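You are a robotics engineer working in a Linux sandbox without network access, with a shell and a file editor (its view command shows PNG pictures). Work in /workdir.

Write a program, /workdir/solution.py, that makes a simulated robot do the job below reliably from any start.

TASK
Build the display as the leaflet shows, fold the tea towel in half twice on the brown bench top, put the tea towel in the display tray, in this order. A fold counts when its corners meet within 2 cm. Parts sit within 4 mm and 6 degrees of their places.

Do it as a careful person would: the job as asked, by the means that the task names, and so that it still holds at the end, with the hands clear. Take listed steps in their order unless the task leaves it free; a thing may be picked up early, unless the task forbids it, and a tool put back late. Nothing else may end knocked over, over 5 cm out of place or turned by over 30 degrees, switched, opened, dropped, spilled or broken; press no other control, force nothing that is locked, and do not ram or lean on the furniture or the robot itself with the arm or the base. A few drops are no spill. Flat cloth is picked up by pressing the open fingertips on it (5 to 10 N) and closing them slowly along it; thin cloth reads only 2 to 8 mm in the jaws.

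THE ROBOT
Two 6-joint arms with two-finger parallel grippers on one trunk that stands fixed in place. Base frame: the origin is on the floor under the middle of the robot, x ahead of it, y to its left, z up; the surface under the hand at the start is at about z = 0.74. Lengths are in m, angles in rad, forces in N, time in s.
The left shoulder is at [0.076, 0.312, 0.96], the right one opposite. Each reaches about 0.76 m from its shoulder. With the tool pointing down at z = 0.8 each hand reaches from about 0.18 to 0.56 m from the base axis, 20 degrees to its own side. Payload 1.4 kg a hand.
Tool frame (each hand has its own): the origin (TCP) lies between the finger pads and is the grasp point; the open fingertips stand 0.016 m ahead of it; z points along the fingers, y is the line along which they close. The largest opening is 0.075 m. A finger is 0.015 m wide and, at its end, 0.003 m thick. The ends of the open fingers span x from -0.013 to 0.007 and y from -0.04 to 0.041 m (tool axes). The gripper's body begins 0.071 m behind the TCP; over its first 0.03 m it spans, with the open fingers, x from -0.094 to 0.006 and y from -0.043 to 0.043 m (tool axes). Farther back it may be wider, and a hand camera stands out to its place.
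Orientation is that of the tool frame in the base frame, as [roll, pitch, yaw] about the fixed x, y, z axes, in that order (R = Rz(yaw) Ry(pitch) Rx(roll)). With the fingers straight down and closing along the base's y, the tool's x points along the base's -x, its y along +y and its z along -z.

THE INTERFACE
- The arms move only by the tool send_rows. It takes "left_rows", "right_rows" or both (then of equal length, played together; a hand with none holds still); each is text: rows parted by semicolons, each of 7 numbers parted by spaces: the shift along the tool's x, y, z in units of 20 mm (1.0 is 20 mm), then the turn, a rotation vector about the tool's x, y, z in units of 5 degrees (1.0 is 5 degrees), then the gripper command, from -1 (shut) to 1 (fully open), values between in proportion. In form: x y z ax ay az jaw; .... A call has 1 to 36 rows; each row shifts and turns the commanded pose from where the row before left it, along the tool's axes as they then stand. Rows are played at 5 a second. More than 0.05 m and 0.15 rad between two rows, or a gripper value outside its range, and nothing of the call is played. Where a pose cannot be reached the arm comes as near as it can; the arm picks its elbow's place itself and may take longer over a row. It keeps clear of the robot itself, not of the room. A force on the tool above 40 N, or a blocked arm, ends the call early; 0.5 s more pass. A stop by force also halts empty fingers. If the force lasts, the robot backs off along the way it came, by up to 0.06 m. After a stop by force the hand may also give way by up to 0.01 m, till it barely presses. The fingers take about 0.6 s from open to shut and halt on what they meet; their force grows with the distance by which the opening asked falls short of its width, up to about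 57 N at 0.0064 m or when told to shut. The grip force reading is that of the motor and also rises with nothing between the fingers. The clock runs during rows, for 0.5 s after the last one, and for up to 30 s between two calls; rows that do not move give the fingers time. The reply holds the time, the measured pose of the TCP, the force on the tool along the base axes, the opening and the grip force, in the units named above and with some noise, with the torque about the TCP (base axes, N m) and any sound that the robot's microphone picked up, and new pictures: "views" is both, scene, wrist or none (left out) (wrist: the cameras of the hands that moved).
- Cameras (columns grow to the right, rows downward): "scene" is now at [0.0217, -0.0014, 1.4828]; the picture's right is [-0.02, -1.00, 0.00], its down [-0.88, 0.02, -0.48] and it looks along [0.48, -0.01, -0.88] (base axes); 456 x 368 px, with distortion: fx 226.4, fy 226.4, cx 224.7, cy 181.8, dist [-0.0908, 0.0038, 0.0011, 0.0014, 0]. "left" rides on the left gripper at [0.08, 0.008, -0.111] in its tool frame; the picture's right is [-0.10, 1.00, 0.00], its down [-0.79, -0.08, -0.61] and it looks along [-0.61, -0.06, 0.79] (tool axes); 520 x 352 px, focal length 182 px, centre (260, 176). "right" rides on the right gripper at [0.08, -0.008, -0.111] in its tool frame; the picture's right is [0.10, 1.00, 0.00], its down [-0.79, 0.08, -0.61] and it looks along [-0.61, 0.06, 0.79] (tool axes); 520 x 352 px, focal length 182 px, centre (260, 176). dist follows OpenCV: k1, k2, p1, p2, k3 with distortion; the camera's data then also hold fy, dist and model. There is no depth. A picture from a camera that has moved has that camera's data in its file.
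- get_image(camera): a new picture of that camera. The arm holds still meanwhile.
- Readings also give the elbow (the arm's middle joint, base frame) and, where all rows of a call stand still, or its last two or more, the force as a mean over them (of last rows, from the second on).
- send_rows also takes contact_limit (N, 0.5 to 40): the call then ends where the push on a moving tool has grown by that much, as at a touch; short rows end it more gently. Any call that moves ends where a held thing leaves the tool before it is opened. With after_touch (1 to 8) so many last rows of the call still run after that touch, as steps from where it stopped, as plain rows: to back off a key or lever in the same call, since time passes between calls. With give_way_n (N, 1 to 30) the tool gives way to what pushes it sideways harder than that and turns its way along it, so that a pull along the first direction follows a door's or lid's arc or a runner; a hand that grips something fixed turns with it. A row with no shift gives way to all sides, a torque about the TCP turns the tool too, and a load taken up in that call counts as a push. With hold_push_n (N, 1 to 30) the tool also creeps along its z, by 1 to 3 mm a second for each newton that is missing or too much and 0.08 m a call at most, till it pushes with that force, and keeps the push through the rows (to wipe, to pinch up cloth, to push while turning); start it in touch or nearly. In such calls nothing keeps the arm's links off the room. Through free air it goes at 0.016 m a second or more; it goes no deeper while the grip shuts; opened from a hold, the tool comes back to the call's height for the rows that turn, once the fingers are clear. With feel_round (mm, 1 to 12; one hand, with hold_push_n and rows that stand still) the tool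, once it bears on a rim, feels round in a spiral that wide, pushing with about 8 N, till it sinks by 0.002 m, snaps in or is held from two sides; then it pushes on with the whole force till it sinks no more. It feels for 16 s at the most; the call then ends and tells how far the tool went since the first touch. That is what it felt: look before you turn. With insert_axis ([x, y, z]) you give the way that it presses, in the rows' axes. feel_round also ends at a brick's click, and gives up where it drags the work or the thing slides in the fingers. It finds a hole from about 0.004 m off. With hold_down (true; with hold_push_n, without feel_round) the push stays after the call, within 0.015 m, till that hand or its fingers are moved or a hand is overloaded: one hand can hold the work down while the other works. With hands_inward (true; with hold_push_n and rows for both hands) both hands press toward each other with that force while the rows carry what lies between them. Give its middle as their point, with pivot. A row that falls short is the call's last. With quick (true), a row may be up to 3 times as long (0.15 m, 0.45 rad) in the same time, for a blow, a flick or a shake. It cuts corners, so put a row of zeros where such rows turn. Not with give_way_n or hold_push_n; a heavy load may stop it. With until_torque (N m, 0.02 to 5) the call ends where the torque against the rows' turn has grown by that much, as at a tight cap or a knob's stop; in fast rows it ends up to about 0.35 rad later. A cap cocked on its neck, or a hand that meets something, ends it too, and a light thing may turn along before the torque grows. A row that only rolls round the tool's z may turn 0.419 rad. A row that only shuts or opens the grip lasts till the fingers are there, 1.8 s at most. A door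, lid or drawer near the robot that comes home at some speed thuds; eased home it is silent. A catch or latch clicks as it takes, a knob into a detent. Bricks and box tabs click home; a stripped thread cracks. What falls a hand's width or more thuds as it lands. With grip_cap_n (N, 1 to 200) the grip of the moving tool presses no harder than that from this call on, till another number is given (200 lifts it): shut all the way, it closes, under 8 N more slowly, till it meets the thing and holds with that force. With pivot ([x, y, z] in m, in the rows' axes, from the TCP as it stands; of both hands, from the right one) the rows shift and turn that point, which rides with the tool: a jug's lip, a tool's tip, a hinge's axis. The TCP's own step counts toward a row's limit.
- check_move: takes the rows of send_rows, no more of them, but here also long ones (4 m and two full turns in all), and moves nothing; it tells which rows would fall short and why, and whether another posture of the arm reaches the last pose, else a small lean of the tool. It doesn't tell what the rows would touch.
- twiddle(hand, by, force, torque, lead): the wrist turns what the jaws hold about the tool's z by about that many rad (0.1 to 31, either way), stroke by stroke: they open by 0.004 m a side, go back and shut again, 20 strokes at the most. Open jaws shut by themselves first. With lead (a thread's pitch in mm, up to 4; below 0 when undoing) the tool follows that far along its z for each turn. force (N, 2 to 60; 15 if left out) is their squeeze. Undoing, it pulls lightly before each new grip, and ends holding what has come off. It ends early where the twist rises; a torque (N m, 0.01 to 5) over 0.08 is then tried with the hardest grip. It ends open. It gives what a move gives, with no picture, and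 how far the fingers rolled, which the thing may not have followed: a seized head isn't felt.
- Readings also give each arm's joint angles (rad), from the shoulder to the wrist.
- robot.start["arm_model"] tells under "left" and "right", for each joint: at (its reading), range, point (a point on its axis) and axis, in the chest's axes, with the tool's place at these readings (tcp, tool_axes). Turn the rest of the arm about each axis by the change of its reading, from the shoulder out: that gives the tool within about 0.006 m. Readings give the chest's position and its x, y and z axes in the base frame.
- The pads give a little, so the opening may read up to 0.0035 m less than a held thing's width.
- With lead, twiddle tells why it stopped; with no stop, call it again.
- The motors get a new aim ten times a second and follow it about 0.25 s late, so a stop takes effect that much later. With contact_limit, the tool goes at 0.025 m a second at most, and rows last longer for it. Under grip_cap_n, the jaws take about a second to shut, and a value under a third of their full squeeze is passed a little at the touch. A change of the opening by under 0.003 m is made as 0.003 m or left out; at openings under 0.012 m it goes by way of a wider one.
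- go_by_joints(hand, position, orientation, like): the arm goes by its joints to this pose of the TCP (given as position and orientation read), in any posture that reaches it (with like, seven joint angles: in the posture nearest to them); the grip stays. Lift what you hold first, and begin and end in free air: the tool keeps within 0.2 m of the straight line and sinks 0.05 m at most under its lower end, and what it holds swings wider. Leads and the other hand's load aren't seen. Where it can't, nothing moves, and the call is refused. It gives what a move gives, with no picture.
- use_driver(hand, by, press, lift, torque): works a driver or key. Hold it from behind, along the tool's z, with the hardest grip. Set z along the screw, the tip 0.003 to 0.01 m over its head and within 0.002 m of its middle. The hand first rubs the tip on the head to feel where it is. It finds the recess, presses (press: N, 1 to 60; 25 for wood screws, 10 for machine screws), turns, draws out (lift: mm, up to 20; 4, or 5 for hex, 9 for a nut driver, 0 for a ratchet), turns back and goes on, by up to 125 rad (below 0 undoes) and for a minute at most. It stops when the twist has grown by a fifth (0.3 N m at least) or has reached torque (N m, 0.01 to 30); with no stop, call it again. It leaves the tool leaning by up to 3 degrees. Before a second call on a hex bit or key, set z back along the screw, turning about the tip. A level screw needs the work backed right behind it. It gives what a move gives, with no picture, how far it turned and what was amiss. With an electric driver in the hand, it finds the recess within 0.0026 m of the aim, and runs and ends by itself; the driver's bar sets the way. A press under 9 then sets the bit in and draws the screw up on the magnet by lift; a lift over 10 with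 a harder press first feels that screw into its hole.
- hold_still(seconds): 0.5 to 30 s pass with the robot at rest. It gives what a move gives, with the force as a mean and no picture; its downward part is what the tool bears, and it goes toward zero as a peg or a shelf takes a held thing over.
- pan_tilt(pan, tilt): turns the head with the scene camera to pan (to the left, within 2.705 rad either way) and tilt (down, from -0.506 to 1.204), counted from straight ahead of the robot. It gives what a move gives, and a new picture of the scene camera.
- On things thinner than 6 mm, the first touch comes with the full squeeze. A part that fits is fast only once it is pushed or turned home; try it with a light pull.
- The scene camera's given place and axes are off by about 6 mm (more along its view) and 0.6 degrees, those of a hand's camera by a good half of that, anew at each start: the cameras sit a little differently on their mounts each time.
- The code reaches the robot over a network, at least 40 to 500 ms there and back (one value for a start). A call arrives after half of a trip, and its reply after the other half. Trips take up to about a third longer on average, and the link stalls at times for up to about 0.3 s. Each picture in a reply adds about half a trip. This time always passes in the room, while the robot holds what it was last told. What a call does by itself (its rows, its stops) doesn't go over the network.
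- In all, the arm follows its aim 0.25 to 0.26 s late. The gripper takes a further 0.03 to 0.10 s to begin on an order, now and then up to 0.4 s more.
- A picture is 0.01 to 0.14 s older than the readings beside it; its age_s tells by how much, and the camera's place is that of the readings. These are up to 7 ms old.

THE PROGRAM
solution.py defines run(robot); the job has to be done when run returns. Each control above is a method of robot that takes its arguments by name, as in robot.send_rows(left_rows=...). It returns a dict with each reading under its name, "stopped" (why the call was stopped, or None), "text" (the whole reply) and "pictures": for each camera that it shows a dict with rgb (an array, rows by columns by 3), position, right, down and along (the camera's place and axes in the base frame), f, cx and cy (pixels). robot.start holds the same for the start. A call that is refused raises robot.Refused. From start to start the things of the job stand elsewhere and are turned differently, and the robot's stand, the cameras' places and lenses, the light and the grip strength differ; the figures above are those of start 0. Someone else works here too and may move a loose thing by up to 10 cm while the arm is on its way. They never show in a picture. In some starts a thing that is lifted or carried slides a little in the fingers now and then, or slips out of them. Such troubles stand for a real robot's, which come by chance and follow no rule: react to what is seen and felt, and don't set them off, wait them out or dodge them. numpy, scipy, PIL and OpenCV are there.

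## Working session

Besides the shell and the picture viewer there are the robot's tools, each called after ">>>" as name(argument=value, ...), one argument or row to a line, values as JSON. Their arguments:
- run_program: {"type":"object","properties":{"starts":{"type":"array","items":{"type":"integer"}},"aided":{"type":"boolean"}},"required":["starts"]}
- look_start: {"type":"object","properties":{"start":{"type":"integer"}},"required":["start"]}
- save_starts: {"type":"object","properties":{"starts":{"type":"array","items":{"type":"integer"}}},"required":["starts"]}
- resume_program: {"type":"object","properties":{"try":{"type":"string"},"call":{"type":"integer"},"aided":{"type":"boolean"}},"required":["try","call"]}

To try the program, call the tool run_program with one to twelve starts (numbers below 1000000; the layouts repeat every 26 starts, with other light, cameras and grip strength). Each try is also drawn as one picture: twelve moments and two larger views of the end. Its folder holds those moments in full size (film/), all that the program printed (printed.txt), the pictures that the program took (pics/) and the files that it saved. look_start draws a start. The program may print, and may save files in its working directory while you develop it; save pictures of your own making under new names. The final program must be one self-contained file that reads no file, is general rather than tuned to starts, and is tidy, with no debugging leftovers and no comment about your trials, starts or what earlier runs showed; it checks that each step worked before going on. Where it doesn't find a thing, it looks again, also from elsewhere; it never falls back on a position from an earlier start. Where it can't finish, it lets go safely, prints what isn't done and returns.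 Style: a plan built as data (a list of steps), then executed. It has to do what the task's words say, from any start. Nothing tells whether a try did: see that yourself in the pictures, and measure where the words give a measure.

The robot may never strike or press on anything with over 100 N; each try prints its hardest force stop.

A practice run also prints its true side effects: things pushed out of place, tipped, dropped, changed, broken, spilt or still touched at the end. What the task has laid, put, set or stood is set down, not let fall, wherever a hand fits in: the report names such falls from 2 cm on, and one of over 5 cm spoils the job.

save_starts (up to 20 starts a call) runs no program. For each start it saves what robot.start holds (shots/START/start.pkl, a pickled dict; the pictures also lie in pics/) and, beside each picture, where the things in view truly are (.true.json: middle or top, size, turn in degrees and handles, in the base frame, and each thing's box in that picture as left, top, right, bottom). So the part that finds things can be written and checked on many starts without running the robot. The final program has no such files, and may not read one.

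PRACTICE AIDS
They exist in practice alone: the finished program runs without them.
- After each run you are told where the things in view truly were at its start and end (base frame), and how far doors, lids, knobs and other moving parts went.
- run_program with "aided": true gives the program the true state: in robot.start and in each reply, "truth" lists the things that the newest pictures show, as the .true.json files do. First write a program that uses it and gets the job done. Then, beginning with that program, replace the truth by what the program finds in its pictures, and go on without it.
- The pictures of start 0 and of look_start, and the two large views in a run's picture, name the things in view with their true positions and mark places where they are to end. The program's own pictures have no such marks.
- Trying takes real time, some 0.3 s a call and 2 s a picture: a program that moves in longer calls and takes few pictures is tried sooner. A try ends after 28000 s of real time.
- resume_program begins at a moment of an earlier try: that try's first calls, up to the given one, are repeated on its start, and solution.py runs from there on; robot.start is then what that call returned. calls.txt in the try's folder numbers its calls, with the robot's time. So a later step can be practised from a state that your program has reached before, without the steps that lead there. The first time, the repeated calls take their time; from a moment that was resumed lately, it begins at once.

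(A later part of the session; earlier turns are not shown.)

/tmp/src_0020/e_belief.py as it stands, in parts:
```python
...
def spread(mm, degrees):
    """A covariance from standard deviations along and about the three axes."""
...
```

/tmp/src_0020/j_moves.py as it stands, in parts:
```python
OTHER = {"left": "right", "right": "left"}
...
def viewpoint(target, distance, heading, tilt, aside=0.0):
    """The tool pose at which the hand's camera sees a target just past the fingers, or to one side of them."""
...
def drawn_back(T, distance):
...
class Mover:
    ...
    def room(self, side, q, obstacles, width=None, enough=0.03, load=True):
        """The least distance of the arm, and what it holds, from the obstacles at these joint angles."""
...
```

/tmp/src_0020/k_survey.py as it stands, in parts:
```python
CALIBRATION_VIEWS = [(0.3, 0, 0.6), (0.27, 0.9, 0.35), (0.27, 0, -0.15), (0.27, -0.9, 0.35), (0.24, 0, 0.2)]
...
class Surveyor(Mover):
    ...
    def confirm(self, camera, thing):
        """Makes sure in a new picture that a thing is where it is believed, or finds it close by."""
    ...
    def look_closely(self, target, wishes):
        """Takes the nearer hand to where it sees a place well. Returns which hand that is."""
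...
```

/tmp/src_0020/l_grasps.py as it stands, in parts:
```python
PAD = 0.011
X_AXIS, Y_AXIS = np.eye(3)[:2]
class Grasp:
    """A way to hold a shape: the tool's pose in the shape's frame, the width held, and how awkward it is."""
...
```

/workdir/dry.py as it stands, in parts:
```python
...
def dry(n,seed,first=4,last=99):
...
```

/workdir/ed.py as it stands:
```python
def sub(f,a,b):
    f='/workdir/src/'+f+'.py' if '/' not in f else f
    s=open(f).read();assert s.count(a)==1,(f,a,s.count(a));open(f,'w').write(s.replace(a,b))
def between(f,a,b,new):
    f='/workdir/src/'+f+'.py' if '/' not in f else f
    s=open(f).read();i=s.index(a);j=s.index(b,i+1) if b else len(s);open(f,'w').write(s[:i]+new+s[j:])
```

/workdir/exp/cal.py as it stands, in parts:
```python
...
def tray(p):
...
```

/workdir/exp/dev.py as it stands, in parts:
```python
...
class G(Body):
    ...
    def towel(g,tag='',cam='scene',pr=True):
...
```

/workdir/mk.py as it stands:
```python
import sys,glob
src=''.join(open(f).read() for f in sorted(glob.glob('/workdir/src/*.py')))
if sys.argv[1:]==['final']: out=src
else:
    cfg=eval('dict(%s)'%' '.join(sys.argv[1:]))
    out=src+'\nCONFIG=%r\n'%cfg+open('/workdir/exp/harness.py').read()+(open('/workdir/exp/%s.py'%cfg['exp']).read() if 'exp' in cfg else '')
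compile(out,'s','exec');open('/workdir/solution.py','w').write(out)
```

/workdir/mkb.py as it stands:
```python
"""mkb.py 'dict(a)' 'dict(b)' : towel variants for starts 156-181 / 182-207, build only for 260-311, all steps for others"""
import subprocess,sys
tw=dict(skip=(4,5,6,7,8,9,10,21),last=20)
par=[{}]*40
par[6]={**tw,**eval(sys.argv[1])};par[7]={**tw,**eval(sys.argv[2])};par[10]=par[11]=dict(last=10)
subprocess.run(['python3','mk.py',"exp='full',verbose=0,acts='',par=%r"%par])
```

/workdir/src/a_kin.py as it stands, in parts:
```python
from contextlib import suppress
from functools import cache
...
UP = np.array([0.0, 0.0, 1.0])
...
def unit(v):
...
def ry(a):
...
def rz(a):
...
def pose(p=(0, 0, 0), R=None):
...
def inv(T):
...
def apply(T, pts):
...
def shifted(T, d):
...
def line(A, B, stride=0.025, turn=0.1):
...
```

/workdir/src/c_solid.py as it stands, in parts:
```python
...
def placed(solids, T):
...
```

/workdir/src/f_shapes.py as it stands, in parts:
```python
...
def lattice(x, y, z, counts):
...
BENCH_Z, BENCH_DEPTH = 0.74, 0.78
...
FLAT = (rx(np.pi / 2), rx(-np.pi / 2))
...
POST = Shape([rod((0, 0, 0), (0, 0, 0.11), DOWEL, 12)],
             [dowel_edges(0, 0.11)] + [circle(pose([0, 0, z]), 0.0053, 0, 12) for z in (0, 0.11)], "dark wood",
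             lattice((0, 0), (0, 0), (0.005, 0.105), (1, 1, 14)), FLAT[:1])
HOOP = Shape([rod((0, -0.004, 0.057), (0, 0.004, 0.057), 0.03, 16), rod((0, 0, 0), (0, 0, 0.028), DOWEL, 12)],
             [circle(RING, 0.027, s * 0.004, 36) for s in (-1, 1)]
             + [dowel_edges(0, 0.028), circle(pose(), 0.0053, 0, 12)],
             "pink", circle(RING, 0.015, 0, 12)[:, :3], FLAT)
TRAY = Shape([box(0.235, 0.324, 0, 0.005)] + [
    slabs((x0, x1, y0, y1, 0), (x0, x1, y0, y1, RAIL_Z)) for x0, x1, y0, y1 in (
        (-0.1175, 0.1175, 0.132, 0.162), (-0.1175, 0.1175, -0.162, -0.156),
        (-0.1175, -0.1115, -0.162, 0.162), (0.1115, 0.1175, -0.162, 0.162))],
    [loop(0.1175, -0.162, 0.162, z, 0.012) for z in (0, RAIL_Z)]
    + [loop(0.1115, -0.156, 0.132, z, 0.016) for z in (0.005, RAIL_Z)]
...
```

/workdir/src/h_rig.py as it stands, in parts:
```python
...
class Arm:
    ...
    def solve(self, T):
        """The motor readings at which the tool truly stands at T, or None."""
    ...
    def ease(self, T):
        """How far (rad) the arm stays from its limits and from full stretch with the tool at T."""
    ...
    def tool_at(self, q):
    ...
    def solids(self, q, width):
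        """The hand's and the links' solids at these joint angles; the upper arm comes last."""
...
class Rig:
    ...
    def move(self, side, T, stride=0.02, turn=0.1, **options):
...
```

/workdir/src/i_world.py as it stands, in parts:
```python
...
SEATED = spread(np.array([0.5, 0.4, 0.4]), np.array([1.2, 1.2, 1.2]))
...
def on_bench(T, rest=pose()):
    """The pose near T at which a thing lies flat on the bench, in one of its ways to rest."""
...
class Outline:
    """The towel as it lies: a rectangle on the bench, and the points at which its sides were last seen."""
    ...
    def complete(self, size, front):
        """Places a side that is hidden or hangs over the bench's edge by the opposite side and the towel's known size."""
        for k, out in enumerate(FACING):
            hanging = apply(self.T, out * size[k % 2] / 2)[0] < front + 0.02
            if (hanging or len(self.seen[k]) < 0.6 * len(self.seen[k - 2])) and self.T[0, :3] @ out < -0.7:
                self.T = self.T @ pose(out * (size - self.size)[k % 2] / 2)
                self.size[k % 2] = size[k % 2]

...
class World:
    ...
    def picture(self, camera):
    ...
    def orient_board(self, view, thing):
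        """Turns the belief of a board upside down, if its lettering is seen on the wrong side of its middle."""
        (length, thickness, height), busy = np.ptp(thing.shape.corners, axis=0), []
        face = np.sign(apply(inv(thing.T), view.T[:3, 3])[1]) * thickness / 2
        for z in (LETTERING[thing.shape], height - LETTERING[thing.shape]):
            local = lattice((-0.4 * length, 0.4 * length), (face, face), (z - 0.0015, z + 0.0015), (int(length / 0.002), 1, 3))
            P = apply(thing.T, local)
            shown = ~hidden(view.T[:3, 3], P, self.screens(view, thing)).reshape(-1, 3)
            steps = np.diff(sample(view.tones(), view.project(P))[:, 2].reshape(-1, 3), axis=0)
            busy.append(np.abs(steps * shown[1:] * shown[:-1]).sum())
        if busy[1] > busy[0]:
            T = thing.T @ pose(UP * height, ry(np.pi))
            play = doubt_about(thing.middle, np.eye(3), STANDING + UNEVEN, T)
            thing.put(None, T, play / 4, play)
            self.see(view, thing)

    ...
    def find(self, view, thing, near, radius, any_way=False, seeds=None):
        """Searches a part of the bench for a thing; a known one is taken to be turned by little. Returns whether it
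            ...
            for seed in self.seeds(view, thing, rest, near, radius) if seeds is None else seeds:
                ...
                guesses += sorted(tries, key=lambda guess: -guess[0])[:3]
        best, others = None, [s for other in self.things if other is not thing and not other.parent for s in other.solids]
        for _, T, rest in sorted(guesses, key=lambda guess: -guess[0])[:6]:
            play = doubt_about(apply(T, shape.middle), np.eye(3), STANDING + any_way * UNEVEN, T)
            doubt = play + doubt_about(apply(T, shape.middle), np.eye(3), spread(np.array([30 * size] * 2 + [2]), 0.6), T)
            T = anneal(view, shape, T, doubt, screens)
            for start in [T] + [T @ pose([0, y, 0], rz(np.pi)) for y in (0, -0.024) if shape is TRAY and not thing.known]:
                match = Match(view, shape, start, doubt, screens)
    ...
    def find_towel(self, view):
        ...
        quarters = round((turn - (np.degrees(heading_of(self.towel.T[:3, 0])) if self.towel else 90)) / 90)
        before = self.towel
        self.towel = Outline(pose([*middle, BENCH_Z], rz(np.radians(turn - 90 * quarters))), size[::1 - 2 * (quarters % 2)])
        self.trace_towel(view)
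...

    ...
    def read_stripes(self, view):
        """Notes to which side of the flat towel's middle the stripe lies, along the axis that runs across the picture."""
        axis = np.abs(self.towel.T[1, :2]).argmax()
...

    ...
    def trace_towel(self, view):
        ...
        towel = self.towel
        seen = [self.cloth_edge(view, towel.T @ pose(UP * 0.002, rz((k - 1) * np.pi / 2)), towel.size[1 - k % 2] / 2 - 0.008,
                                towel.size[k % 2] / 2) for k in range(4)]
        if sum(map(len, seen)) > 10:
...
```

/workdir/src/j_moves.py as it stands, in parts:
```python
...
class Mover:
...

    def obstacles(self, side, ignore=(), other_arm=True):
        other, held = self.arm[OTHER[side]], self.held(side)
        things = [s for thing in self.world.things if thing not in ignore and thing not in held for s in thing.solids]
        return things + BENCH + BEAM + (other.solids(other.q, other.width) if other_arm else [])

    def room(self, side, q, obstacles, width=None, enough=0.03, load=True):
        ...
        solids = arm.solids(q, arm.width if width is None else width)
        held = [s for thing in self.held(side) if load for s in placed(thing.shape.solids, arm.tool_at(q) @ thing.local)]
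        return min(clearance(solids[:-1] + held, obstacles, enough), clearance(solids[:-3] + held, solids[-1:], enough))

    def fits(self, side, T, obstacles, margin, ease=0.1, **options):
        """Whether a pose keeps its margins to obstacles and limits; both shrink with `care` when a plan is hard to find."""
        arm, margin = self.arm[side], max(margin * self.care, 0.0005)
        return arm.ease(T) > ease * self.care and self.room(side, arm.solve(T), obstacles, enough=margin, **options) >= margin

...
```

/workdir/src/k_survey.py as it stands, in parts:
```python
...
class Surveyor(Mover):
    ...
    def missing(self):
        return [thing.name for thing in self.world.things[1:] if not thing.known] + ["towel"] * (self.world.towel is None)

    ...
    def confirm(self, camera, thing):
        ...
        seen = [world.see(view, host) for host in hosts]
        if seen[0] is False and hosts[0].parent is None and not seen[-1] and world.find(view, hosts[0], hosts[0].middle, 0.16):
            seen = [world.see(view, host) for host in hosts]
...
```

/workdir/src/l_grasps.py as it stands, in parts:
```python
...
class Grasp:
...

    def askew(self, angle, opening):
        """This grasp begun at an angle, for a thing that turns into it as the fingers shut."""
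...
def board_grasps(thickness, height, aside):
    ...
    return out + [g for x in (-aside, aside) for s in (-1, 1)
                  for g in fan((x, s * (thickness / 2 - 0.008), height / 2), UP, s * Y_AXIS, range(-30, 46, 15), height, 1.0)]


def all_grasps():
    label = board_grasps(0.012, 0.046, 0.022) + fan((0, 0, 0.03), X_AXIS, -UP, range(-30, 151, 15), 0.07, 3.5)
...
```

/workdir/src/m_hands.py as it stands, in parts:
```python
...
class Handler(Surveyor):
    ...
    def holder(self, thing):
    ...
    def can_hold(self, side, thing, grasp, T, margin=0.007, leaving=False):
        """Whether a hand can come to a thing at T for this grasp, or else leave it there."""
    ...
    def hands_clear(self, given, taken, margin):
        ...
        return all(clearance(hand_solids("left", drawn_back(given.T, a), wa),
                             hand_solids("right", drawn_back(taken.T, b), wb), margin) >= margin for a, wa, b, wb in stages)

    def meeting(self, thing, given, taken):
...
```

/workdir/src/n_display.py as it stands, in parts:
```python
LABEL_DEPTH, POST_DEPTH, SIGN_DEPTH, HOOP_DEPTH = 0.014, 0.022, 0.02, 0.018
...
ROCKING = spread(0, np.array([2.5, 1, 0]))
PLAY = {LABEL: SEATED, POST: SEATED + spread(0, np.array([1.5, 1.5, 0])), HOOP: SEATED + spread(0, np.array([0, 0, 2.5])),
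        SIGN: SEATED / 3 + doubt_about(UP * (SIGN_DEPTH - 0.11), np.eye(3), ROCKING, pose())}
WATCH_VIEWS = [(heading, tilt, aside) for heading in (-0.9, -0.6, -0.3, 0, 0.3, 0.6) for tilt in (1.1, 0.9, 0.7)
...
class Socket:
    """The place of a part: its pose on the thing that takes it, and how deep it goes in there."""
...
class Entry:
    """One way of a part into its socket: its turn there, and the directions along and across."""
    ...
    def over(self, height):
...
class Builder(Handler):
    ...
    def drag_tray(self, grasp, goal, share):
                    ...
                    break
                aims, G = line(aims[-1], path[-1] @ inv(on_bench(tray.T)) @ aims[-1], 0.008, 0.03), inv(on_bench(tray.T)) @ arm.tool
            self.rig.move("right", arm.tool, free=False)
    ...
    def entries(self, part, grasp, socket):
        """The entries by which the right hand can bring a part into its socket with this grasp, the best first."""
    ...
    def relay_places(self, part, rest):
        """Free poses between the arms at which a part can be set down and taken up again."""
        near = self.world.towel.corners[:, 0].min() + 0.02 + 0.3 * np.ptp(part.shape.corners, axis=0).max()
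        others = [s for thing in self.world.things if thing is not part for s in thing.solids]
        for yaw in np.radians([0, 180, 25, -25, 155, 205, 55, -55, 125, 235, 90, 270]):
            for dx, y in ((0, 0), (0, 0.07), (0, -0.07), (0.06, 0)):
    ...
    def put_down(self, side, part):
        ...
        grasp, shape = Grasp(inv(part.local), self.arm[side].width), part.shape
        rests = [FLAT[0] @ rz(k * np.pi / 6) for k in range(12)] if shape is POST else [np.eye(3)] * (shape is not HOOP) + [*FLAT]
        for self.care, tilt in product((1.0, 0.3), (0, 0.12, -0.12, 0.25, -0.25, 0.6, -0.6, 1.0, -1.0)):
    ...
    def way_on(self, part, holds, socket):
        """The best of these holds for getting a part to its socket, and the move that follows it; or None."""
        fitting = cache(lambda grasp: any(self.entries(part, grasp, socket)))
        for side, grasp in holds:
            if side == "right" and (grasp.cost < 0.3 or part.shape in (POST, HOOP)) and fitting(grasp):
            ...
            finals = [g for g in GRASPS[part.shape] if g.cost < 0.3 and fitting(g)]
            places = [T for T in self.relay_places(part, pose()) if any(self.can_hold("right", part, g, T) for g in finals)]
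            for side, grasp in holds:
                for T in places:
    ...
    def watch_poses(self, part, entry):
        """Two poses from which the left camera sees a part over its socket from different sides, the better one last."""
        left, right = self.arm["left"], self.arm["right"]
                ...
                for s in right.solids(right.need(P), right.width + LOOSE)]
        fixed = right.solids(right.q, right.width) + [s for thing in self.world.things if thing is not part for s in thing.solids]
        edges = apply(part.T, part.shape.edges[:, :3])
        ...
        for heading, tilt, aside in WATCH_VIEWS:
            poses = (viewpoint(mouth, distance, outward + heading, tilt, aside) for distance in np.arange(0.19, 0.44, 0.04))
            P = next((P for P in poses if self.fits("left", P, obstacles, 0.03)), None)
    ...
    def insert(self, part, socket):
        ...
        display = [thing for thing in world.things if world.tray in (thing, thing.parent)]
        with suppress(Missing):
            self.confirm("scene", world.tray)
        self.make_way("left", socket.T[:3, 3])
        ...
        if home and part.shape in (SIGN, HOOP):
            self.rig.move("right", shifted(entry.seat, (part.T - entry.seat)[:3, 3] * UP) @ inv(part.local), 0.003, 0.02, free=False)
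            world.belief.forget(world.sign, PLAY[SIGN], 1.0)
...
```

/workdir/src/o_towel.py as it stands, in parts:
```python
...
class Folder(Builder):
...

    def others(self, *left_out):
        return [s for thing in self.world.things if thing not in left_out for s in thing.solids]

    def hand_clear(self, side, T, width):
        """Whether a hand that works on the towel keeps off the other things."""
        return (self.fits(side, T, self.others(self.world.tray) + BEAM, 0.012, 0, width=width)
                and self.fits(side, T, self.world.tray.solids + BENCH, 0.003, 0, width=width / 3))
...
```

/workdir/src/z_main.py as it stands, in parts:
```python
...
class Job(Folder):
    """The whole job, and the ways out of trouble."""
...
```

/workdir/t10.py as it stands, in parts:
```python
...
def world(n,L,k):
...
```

```bash
cd /workdir && python3 - <<'EOF'
from ed import *
sub('i_world','''"""Places a side that is hidden or hangs over the bench's edge by the opposite side and the towel's known size."""''','''"""Places a side that is hidden, or hangs over the bench's edge, by the opposite one and the known size."""''')
sub('i_world','''            local = lattice((-0.4 * length, 0.4 * length), (face, face), (z - 0.0015, z + 0.0015), (int(length / 0.002), 1, 3))
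            P = apply(thing.T, local)''','''            P = apply(thing.T, lattice((-0.4 * length, 0.4 * length), (face, face), (z - 0.0015, z + 0.0015),
                                       (int(length / 0.002), 1, 3)))''')
sub('i_world','''        best, others = None, [s for other in self.things if other is not thing and not other.parent for s in other.solids]''','''        others = [s for other in self.things if other is not thing and not other.parent for s in other.solids]
        best, rough = None, spread(np.array([30 * size, 30 * size, 2]), 0.6)
        ends = (0, -0.024) if shape is TRAY and not thing.known else ()''')
sub('i_world','''np.eye(3), spread(np.array([30 * size] * 2 + [2]), 0.6), T)''','''np.eye(3), rough, T)''')
sub('i_world','''for y in (0, -0.024) if shape is TRAY and not thing.known]:''','''for y in ends]:''')
sub('i_world','''        before = self.towel
        self.towel = Outline(pose([*middle, BENCH_Z], rz(np.radians(turn - 90 * quarters))), size[::1 - 2 * (quarters % 2)])''','''        before, T = self.towel, pose([*middle, BENCH_Z], rz(np.radians(turn - 90 * quarters)))
        self.towel = Outline(T, size[::-1] if quarters % 2 else size)''')
sub('i_world','''"""Notes to which side of the flat towel's middle the stripe lies, along the axis that runs across the picture."""''','''"""Notes to which side of the flat towel's middle the stripe lies, along the axis across the picture."""''')
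sub('i_world','''rz((k - 1) * np.pi / 2)), towel.size[1 - k % 2] / 2 - 0.008,
                                towel.size[k % 2] / 2)''','''rz((k - 1) * np.pi / 2)),
                                towel.size[1 - k % 2] / 2 - 0.008, towel.size[k % 2] / 2)''')
sub('j_moves','''        held = [s for thing in self.held(side) if load for s in placed(thing.shape.solids, arm.tool_at(q) @ thing.local)]''','''        held = [s for thing in self.held(side) if load
                for s in placed(thing.shape.solids, arm.tool_at(q) @ thing.local)]''')
sub('j_moves','''both shrink with `care` when a plan is hard to find."""''','''they shrink with `care` where a plan is hard."""''')
sub('j_moves','''        return arm.ease(T) > ease * self.care and self.room(side, arm.solve(T), obstacles, enough=margin, **options) >= margin''','''        return (arm.ease(T) > ease * self.care
                and self.room(side, arm.solve(T), obstacles, enough=margin, **options) >= margin)''')
sub('k_survey','''        return [thing.name for thing in self.world.things[1:] if not thing.known] + ["towel"] * (self.world.towel is None)''','''        names = [thing.name for thing in self.world.things[1:] if not thing.known]
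        return names if self.world.towel else names + ["towel"]''')
sub('k_survey','''        if seen[0] is False and hosts[0].parent is None and not seen[-1] and world.find(view, hosts[0], hosts[0].middle, 0.16):''','''        moved = seen[0] is False and hosts[0].parent is None and not seen[-1]
        if moved and world.find(view, hosts[0], hosts[0].middle, 0.16):''')
sub('k_survey','''            with suppress(Missing):
                return self.confirm("scene" if attempt < 2 else self.look_closely(thing.middle, CALIBRATION_VIEWS), thing)''','''            camera = "scene" if attempt < 2 else self.look_closely(thing.middle, CALIBRATION_VIEWS)
            with suppress(Missing):
                return self.confirm(camera, thing)''')
sub('l_grasps','''UP, s * Y_AXIS, range(-30, 46, 15), height, 1.0)]''','''UP, s * Y_AXIS,
                               range(-30, 46, 15), height, 1.0)]''')
sub('m_hands','''wb), margin) >= margin for a, wa, b, wb in stages)''','''wb), margin) >= margin
                   for a, wa, b, wb in stages)''')
sub('n_display','''0])), HOOP: SEATED + spread''','''0])),
        HOOP: SEATED + spread''')
sub('n_display','''                aims, G = line(aims[-1], path[-1] @ inv(on_bench(tray.T)) @ aims[-1], 0.008, 0.03), inv(on_bench(tray.T)) @ arm.tool''','''                back = inv(on_bench(tray.T))
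                aims, G = line(aims[-1], path[-1] @ back @ aims[-1], 0.008, 0.03), back @ arm.tool''')
sub('n_display','''        rests = [FLAT[0] @ rz(k * np.pi / 6) for k in range(12)] if shape is POST else [np.eye(3)] * (shape is not HOOP) + [*FLAT]''','''        rests = {POST: [FLAT[0] @ rz(k * np.pi / 6) for k in range(12)], HOOP: FLAT}.get(shape, (np.eye(3), *FLAT))''')
sub('n_display','''            places = [T for T in self.relay_places(part, pose()) if any(''','''            places = [T for T in self.relay_places(part, pose())
                      if any(''')
sub('n_display','''"""Two poses from which the left camera sees a part over its socket from different sides, the better one last."""''','''"""Two poses from which the left camera sees a part over its socket from two sides, the better one last."""''')
sub('n_display','''        fixed = right.solids(right.q, right.width) + [s for thing in self.world.things if thing is not part for s in thing.solids]''','''        fixed = right.solids(right.q, right.width) + self.others(part)''')
sub('n_display','''        others = [s for thing in self.world.things if thing is not part for s in thing.solids]
        for yaw''','''        others = self.others(part)
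        for yaw''')
sub('n_display','''            poses = (viewpoint(mouth, distance, outward + heading, tilt, aside) for distance in np.arange(0.19, 0.44, 0.04))''','''            poses = (viewpoint(mouth, far, outward + heading, tilt, aside) for far in np.arange(0.19, 0.44, 0.04))''')
sub('n_display','''            self.rig.move("right", shifted(entry.seat, (part.T - entry.seat)[:3, 3] * UP) @ inv(part.local), 0.003, 0.02, free=False)''','''            upright = shifted(entry.seat, (part.T - entry.seat)[:3, 3] * UP)
            self.rig.move("right", upright @ inv(part.local), 0.003, 0.02, free=False)''')
sub('o_towel','''    def others(self, *left_out):
        return [s for thing in self.world.things if thing not in left_out for s in thing.solids]

''','')
sub('j_moves','''    def obstacles(self, side, ignore=(), other_arm=True):
        other, held = self.arm[OTHER[side]], self.held(side)
        things = [s for thing in self.world.things if thing not in ignore and thing not in held for s in thing.solids]
''','''    def others(self, *left_out):
        return [s for thing in self.world.things if thing not in left_out for s in thing.solids]

    def obstacles(self, side, ignore=(), other_arm=True):
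        other, things = self.arm[OTHER[side]], self.others(*ignore, *self.held(side))
''')
sub('a_kin','from contextlib import suppress','''"""Builds the display, folds the tea towel in half twice and lays it in the display's tray.

The plan is the list of steps in `make_plan`, at the end of this file. Before it come the arms' geometry, solids for
keeping clear, the cameras, the shapes of the things and how they are found in pictures, and then the skills.
"""
from contextlib import suppress''')
EOF
python3 mk.py final; python3 lint.py | tr '\n' ';'; (OMP_NUM_THREADS=1 python3 t30.py 0 > /tmp/a.txt & OMP_NUM_THREADS=1 python3 - <<'EOF' 
import dry
from dry import *
Job.display_true=lambda j:True
dry(5,0,4,10) if False else None
import dry as D
D.dry(5,0,4,10)
EOF
wait; cat /tmp/a.txt) 2>&1 | cut -c1-250
```

```text
unused defs ['run'];unused names {'_'} attrs set();imports [];undefined {'trouble'};  hand ['width'];  hand ['width'];dups [];5 | d | pL sL pR i i | pL h i | pL h i i | pL sL pR i | pL h sR FAIL Trouble('no way to get the hoop to its place')fit < dry 14s
0 | d | l0 r17[ 0.44 -0.  ] 180 oh8/3 j4 | [0.27 0.  ] -0 l9 r9 L0.3 s125 | | l17 r0[0.4 0. ] 0 oh4/-1 j1 | [0.42 0.  ] -0 l17 r26 L0.8 s125 | | l26 r33[0.58 0.  ] 90 oh-18/-26 j12 | d d | [0.3 0. ] -0 l9 r17 L-0.2 s0 8s
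```

```bash
cd /workdir && cat > t123.py <<'EOF'
import sys
import dry as D
D.Job.display_true=lambda j:True;D.Job.note=lambda *a:0
for n in map(int,sys.argv[2:]): D.dry(n,int(sys.argv[1]),4,10)
EOF
head -5 lib.py; (OMP_NUM_THREADS=1 python3 t123.py 1 5 6 7 > /tmp/a.txt & OMP_NUM_THREADS=1 python3 t123.py 0 8 9 10; wait; cat /tmp/a.txt) 2>&1 | cut -c1-250; mv src src_new; cp -r /tmp/src_0020 src; python3 mk.py final; python3 t123.py 0 5 | cut -c1-250; rm -r src; mv src_new src; python3 mk.py final
```

```text
import time,glob,pickle,json,sys
for _f in sorted(glob.glob('/workdir/src/*.py')): exec(compile(open(_f).read(),_f,'exec'))
from show import grid
np.set_printoptions(precision=3,suppress=True,linewidth=180)
def wire(v,solids,scale=2,flip=True,col=(0,255,0)):
8 | d | pL sL pR i | pL h i | pL h i | pL sL pR i | pL h i i | 17s
9 | d | pL sL pR i i | pL h i | pL h i | pL sL pR i i | pL h i i | 24s
10 | d | pL sL pR i | pL h i | pL h i | pL sL pR i i | pL h i | 19s
5 | d | pL sL pR i | pL h i | pL h i i | pL sL pR i | pL h i | 15s
6 | d | pL sL pR i i | pL h i | pL h i | pL sL pR i i | pL h sR FAIL Trouble('no way to get the hoop to its place')fit < dry 15s
7 | d | pL(0.5) h(0.1) i i | pL h i | pL h i | pL sL pR i | pL h i(0.5) | 25s
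5 | d | pL sL pR i i | pL h i | pL h i i | pL sL pR i | pL h sR FAIL Trouble('no way to get the hoop to its place')fit < dry 12s
```

```bash
cd /workdir && cat > t124.py <<'EOF'
import sys
import dry as D
from dry import *
D.Job.display_true=lambda j:True
ho=Job.hand_over
def h(job,thing,taken,T):
    ho(job,thing,taken,T)
    if thing.shape is HOOP: job.taken=taken
Job.hand_over=h
def pd(job,side,part):
    g=Grasp(inv(part.local),job.arm[side].width);S=Socket(job.world.sign,(0,0,0.05),HOOP_DEPTH);arm=job.arm['right']
    print(side,'taken',job.taken.T[:3,3],job.taken.T[:3,2],job.taken.cost,'got',g.T[:3,3],g.T[:3,2])
    for G in (job.taken,g):
      for turn in (0,np.pi):
        T=S.T@pose(R=rz(turn))@G.T;ob=job.obstacles('right',[part],other_arm=False)
        print(' ease',arm.ease(T),arm.ease(drawn_back(T,0.04)),'room',arm.solve(T) is not None and job.room('right',arm.solve(T),ob,0.02,load=False),job.can_hold('right',part,G,S.T@pose(R=rz(turn)),0.003,True))
        closing=unit(rz(turn)@G.T[:3,1]*(1,1,0))
        for s in (1,-1):
            e=Entry(S,HOOP,turn,np.cross(closing,UP),s*closing);T=e.pose(e.leans[0],-UP*5)@G.T
            print('   ',arm.ease(T),arm.ease(shifted(e.over(0)@G.T,UP*.025)),arm.solve(T) is not None and job.room('right',arm.solve(T),ob,G.width,load=False))
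Job.put_down=pd
D.dry(int(sys.argv[2]),int(sys.argv[1]),4,10)
EOF
(OMP_NUM_THREADS=1 python3 t124.py 1 6 > /tmp/a.txt & OMP_NUM_THREADS=1 python3 t124.py 0 5; wait; cat /tmp/a.txt) 2>&1 | cut -c1-250; grep -l "no way to get" runs/0[56]*/printed.txt
```

```text
right taken [-0.025  0.     0.067] [ 0.924  0.    -0.383] 0.20893696783547863 got [-0.027 -0.     0.068] [ 0.951 -0.008 -0.308]
 ease -1.0 -1.0 room False False
    -1.0 -1.0 False
    -1.0 -1.0 False
 ease 0.10789752976381495 0.12045318997370114 room 0.029353684624202098 True
    0.09352543421124393 0.20397798659753352 0.03
    0.22130613076750816 0.3122210359978701 0.02936889207381979
 ease -1.0 -1.0 room False False
    -1.0 -1.0 False
    -1.0 -1.0 False
 ease 0.028225140783259217 0.03580306376292608 room 0.02761050812894683 False
    0.018527325917227166 0.1302015829448031 0.02980584936943312
    0.132430337399565 0.223577173691607 0.02969159730527285
5 | d | pL sL pR i i | pL h i | pL h i i | pL sL pR i | pL h FAIL Trouble('no way to get the hoop to its place')fit < dry 13s
right taken [0.025 0.    0.067] [-0.924  0.    -0.383] 0.20893696783547863 got [0.023 0.    0.067] [-0.951  0.012 -0.308]
 ease -1.0 -1.0 room False False
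    -1.0 -1.0 False
    -1.0 -1.0 False
 ease 0.22939146067390093 0.25032014692287596 room 0.016763053244906984 True
    0.14572095540005492 0.26062333764324297 0.01898240149454325
    0.41164869626267064 0.4921642579041672 0.02088040773504607
 ease -1.0 -1.0 room False False
    -1.0 -1.0 False
    -1.0 -1.0 False
 ease 0.1517477415715507 0.15824236359517663 room 0.01986201923804698 False
    0.07982813213415829 0.19371939203973776 0.021112911122596167
    0.31410612302380336 0.392118344464504 0.02008071764610811
6 | d | pL sL pR i i | pL h i | pL h i | pL sL pR i i | pL h FAIL Trouble('no way to get the hoop to its place')fit < dry 14s
runs/051_start292/printed.txt
runs/051_start300/printed.txt
runs/059_start263/printed.txt
runs/059_start296/printed.txt
runs/059_start300/printed.txt
```

```bash
cd /workdir && for s in 059_start263 059_start296 059_start300; do cat runs/$s/printed.txt | cut -c1-420; done; cat >> t124.py <<'EOF'
EOF
sed -i "s/^        closing=unit/        P=drawn_back(T,0.04)\n        if arm.ease(P)>0: print('  back',[round(clearance(arm.solids(arm.solve(P),0.02)[:-1],o),4) for o in (BEAM,BENCH,job.others(part))],job.room('right',arm.solve(P),[],0.02,load=False),P[:3,3],P[:3,0],P[:3,2])\n        closing=unit/" t124.py; python3 t124.py 1 6 | grep -v -- "-1.0"
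```

```text
4:26 5:47 6:109    160 False -2,-1,-0.8 -2,2,-2.4 -2,1,-2.2 -2,2,-1.3 -2,2,-1.6
7:187 8:241 9:302    352 False -1,-3,-4.0 0,13,-9.4
   369 False 0,13,-9.4 -1,-2,-1.3 4,17,-1.9
   385 False 4,17,-1.9 -3,-4,-6.0 2,15,-5.8
   402 False 2,15,-5.8 -3,-2,-6.2 1,14,-10.8
   420 False 1,14,-10.8 2,-2,0.0 4,16,-1.0
   437 False 4,16,-1.0 -1,-2,-4.7 4,10,-5.7 -7,16,-21.0
   455 False -7,16,-21.0 -1,-3,-4.5 5,12,-5.4 -1,17,-13.3
Trouble when trying to fit the hoop: no way to get the hoop to its place
Trouble when trying to fit the hoop: no way to get the hoop to its place
Trouble when trying to fit the hoop: no way to get the hoop to its place
Trouble when trying to fit the hoop: no way to get the hoop to its place
Trouble when trying to fit the hoop: no way to get the hoop to its place
calls 507 sim 1055s real 1315s cpu 126s
4:26 5:49    105 False -5,-2,-3.2 6,2,-3.1 16,7,-3.1 18,6,-4.0 16,9,-5.4 14,9,-9.2
6:134 7:191 8:256 9:323    372 False -1,-2,-2.2 -0,15,-5.7
   389 False -0,15,-5.7 3,0,1.5 3,15,0.7
Trouble when trying to fit the hoop: no way to get the hoop to its place
Trouble when trying to fit the hoop: no way to get the hoop to its place
Trouble when trying to fit the hoop: the right arm does not follow its aim
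Trouble when trying to fit the hoop: the right arm does not follow its aim
 [471 left lead 3] [473 row 1 (left hand): 40 N ]Trouble when trying to fit the hoop: stopped in row 1 (left hand): the force on the tool passed its limit at 40 N (the readings are from after the stop); the commanded pose is now the measured one
calls 474 sim 1035s real 1157s cpu 102s
4:26 5:48 Trouble when trying to fit the label: the left hand missed the label
Trouble when trying to fit the label: no way to get the label to its place
Trouble when trying to fit the label: no way to get the label to its place
Trouble when trying to fit the label: no way to get the label to its place
Trouble when trying to fit the label: no way to get the label to its place
calls 90 sim 177s real 217s cpu 39s
right taken [0.025 0.    0.067] [-0.924  0.    -0.383] 0.20893696783547863 got [0.023 0.    0.067] [-0.951  0.012 -0.308]
 ease 0.22939146067390093 0.25032014692287596 room 0.016763053244906984 True
  back [np.float64(0.0065), 0.03, 0.03] 0.03 [ 0.294 -0.408  0.951] [-0.383 -0.01  -0.924] [ 0.924  0.024 -0.383]
    0.14572095540005492 0.26062333764324297 0.01898240149454325
    0.41164869626267064 0.4921642579041672 0.02088040773504607
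 ease 0.1517477415715507 0.15824236359517663 room 0.01986201923804698 False
  back [np.float64(-0.0073), 0.03, 0.03] 0.03 [ 0.295 -0.408  0.948] [-0.308 -0.004 -0.952] [ 0.951  0.013 -0.308]
    0.07982813213415829 0.19371939203973776 0.021112911122596167
    0.31410612302380336 0.392118344464504 0.02008071764610811
6 | d | pL sL pR i i | pL h i | pL h i | pL sL pR i i | pL h FAIL Trouble('no way to get the hoop to its place')fit < dry 11s
```

```bash
cd /workdir && python3 - <<'EOF'
from ed import *
sub('l_grasps','''    def askew(self, angle, opening):''','''    def turned(self, angle):
        """This grasp after the thing has turned between the pads."""
        return Grasp(self.T @ pose(UP * PAD, ry(angle)) @ pose(-UP * PAD), self.width)

    def askew(self, angle, opening):''')
sub('n_display','''        fitting = cache(lambda grasp: any(self.entries(part, grasp, socket)))
''','''        turns = (0,) if self.holder(part) == "right" or self.care < 0.3 else np.array([0, -0.06, 0.06]) * self.care
        fitting = cache(lambda grasp: all(any(self.entries(part, grasp.turned(turn), socket)) for turn in turns))
''')
EOF
python3 mk.py final; (OMP_NUM_THREADS=1 python3 t123.py 1 5 6 7 11 > /tmp/a.txt & OMP_NUM_THREADS=1 python3 t123.py 0 5 3 10 14; wait; cat /tmp/a.txt) 2>&1 | cut -c1-250
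```

```text
5 | d | pL sL pR i i | pL h i | pL h i i | pL sL pR i | pL h i | 13s
3 | d | pL sL pR i | pL h i i | pL h i | pL sL pR i | pL h i | 17s
10 | d | pL sL pR i | pL h i | pL h i | pL sL pR i i | pL h i | 23s
14 | d | pL sL pR i | pL h i | pL h i | pL sL pR i | pL h i | 23s
5 | d | pL sL pR i | pL h i | pL h i i | pL sL pR i | pL h i | 19s
6 | d | pL sL pR i i | pL h i | pL h i | pL sL pR i i | pL h i | 19s
7 | d | pL(0.5) h(0.1) i i | pL h i | pL h i | pL sL pR i | pL h i | 31s
11 | d | pL sL pR i | pL h i | pL h i | pL sL pR i | pL h i | 21s
```

```bash
cd /workdir && python3 mkb.py "dict()" "dict()" && tail -5 solution.py | cut -c1-150
```

```text
            tag={14:'F1',17:'F2',20:'S'}.get(k)
            if tag and DEV['spy'].truth and report(job,tag)>0.07: break
            if k in (10,23) and job.world.hoop.parent is job.world.sign: job.world.picture('scene');display_errors()
        else: DEV['step']=99;dev_save()
    finally: job.rig.robot.pan_tilt(pan=2.6,tilt=-0.5)
```

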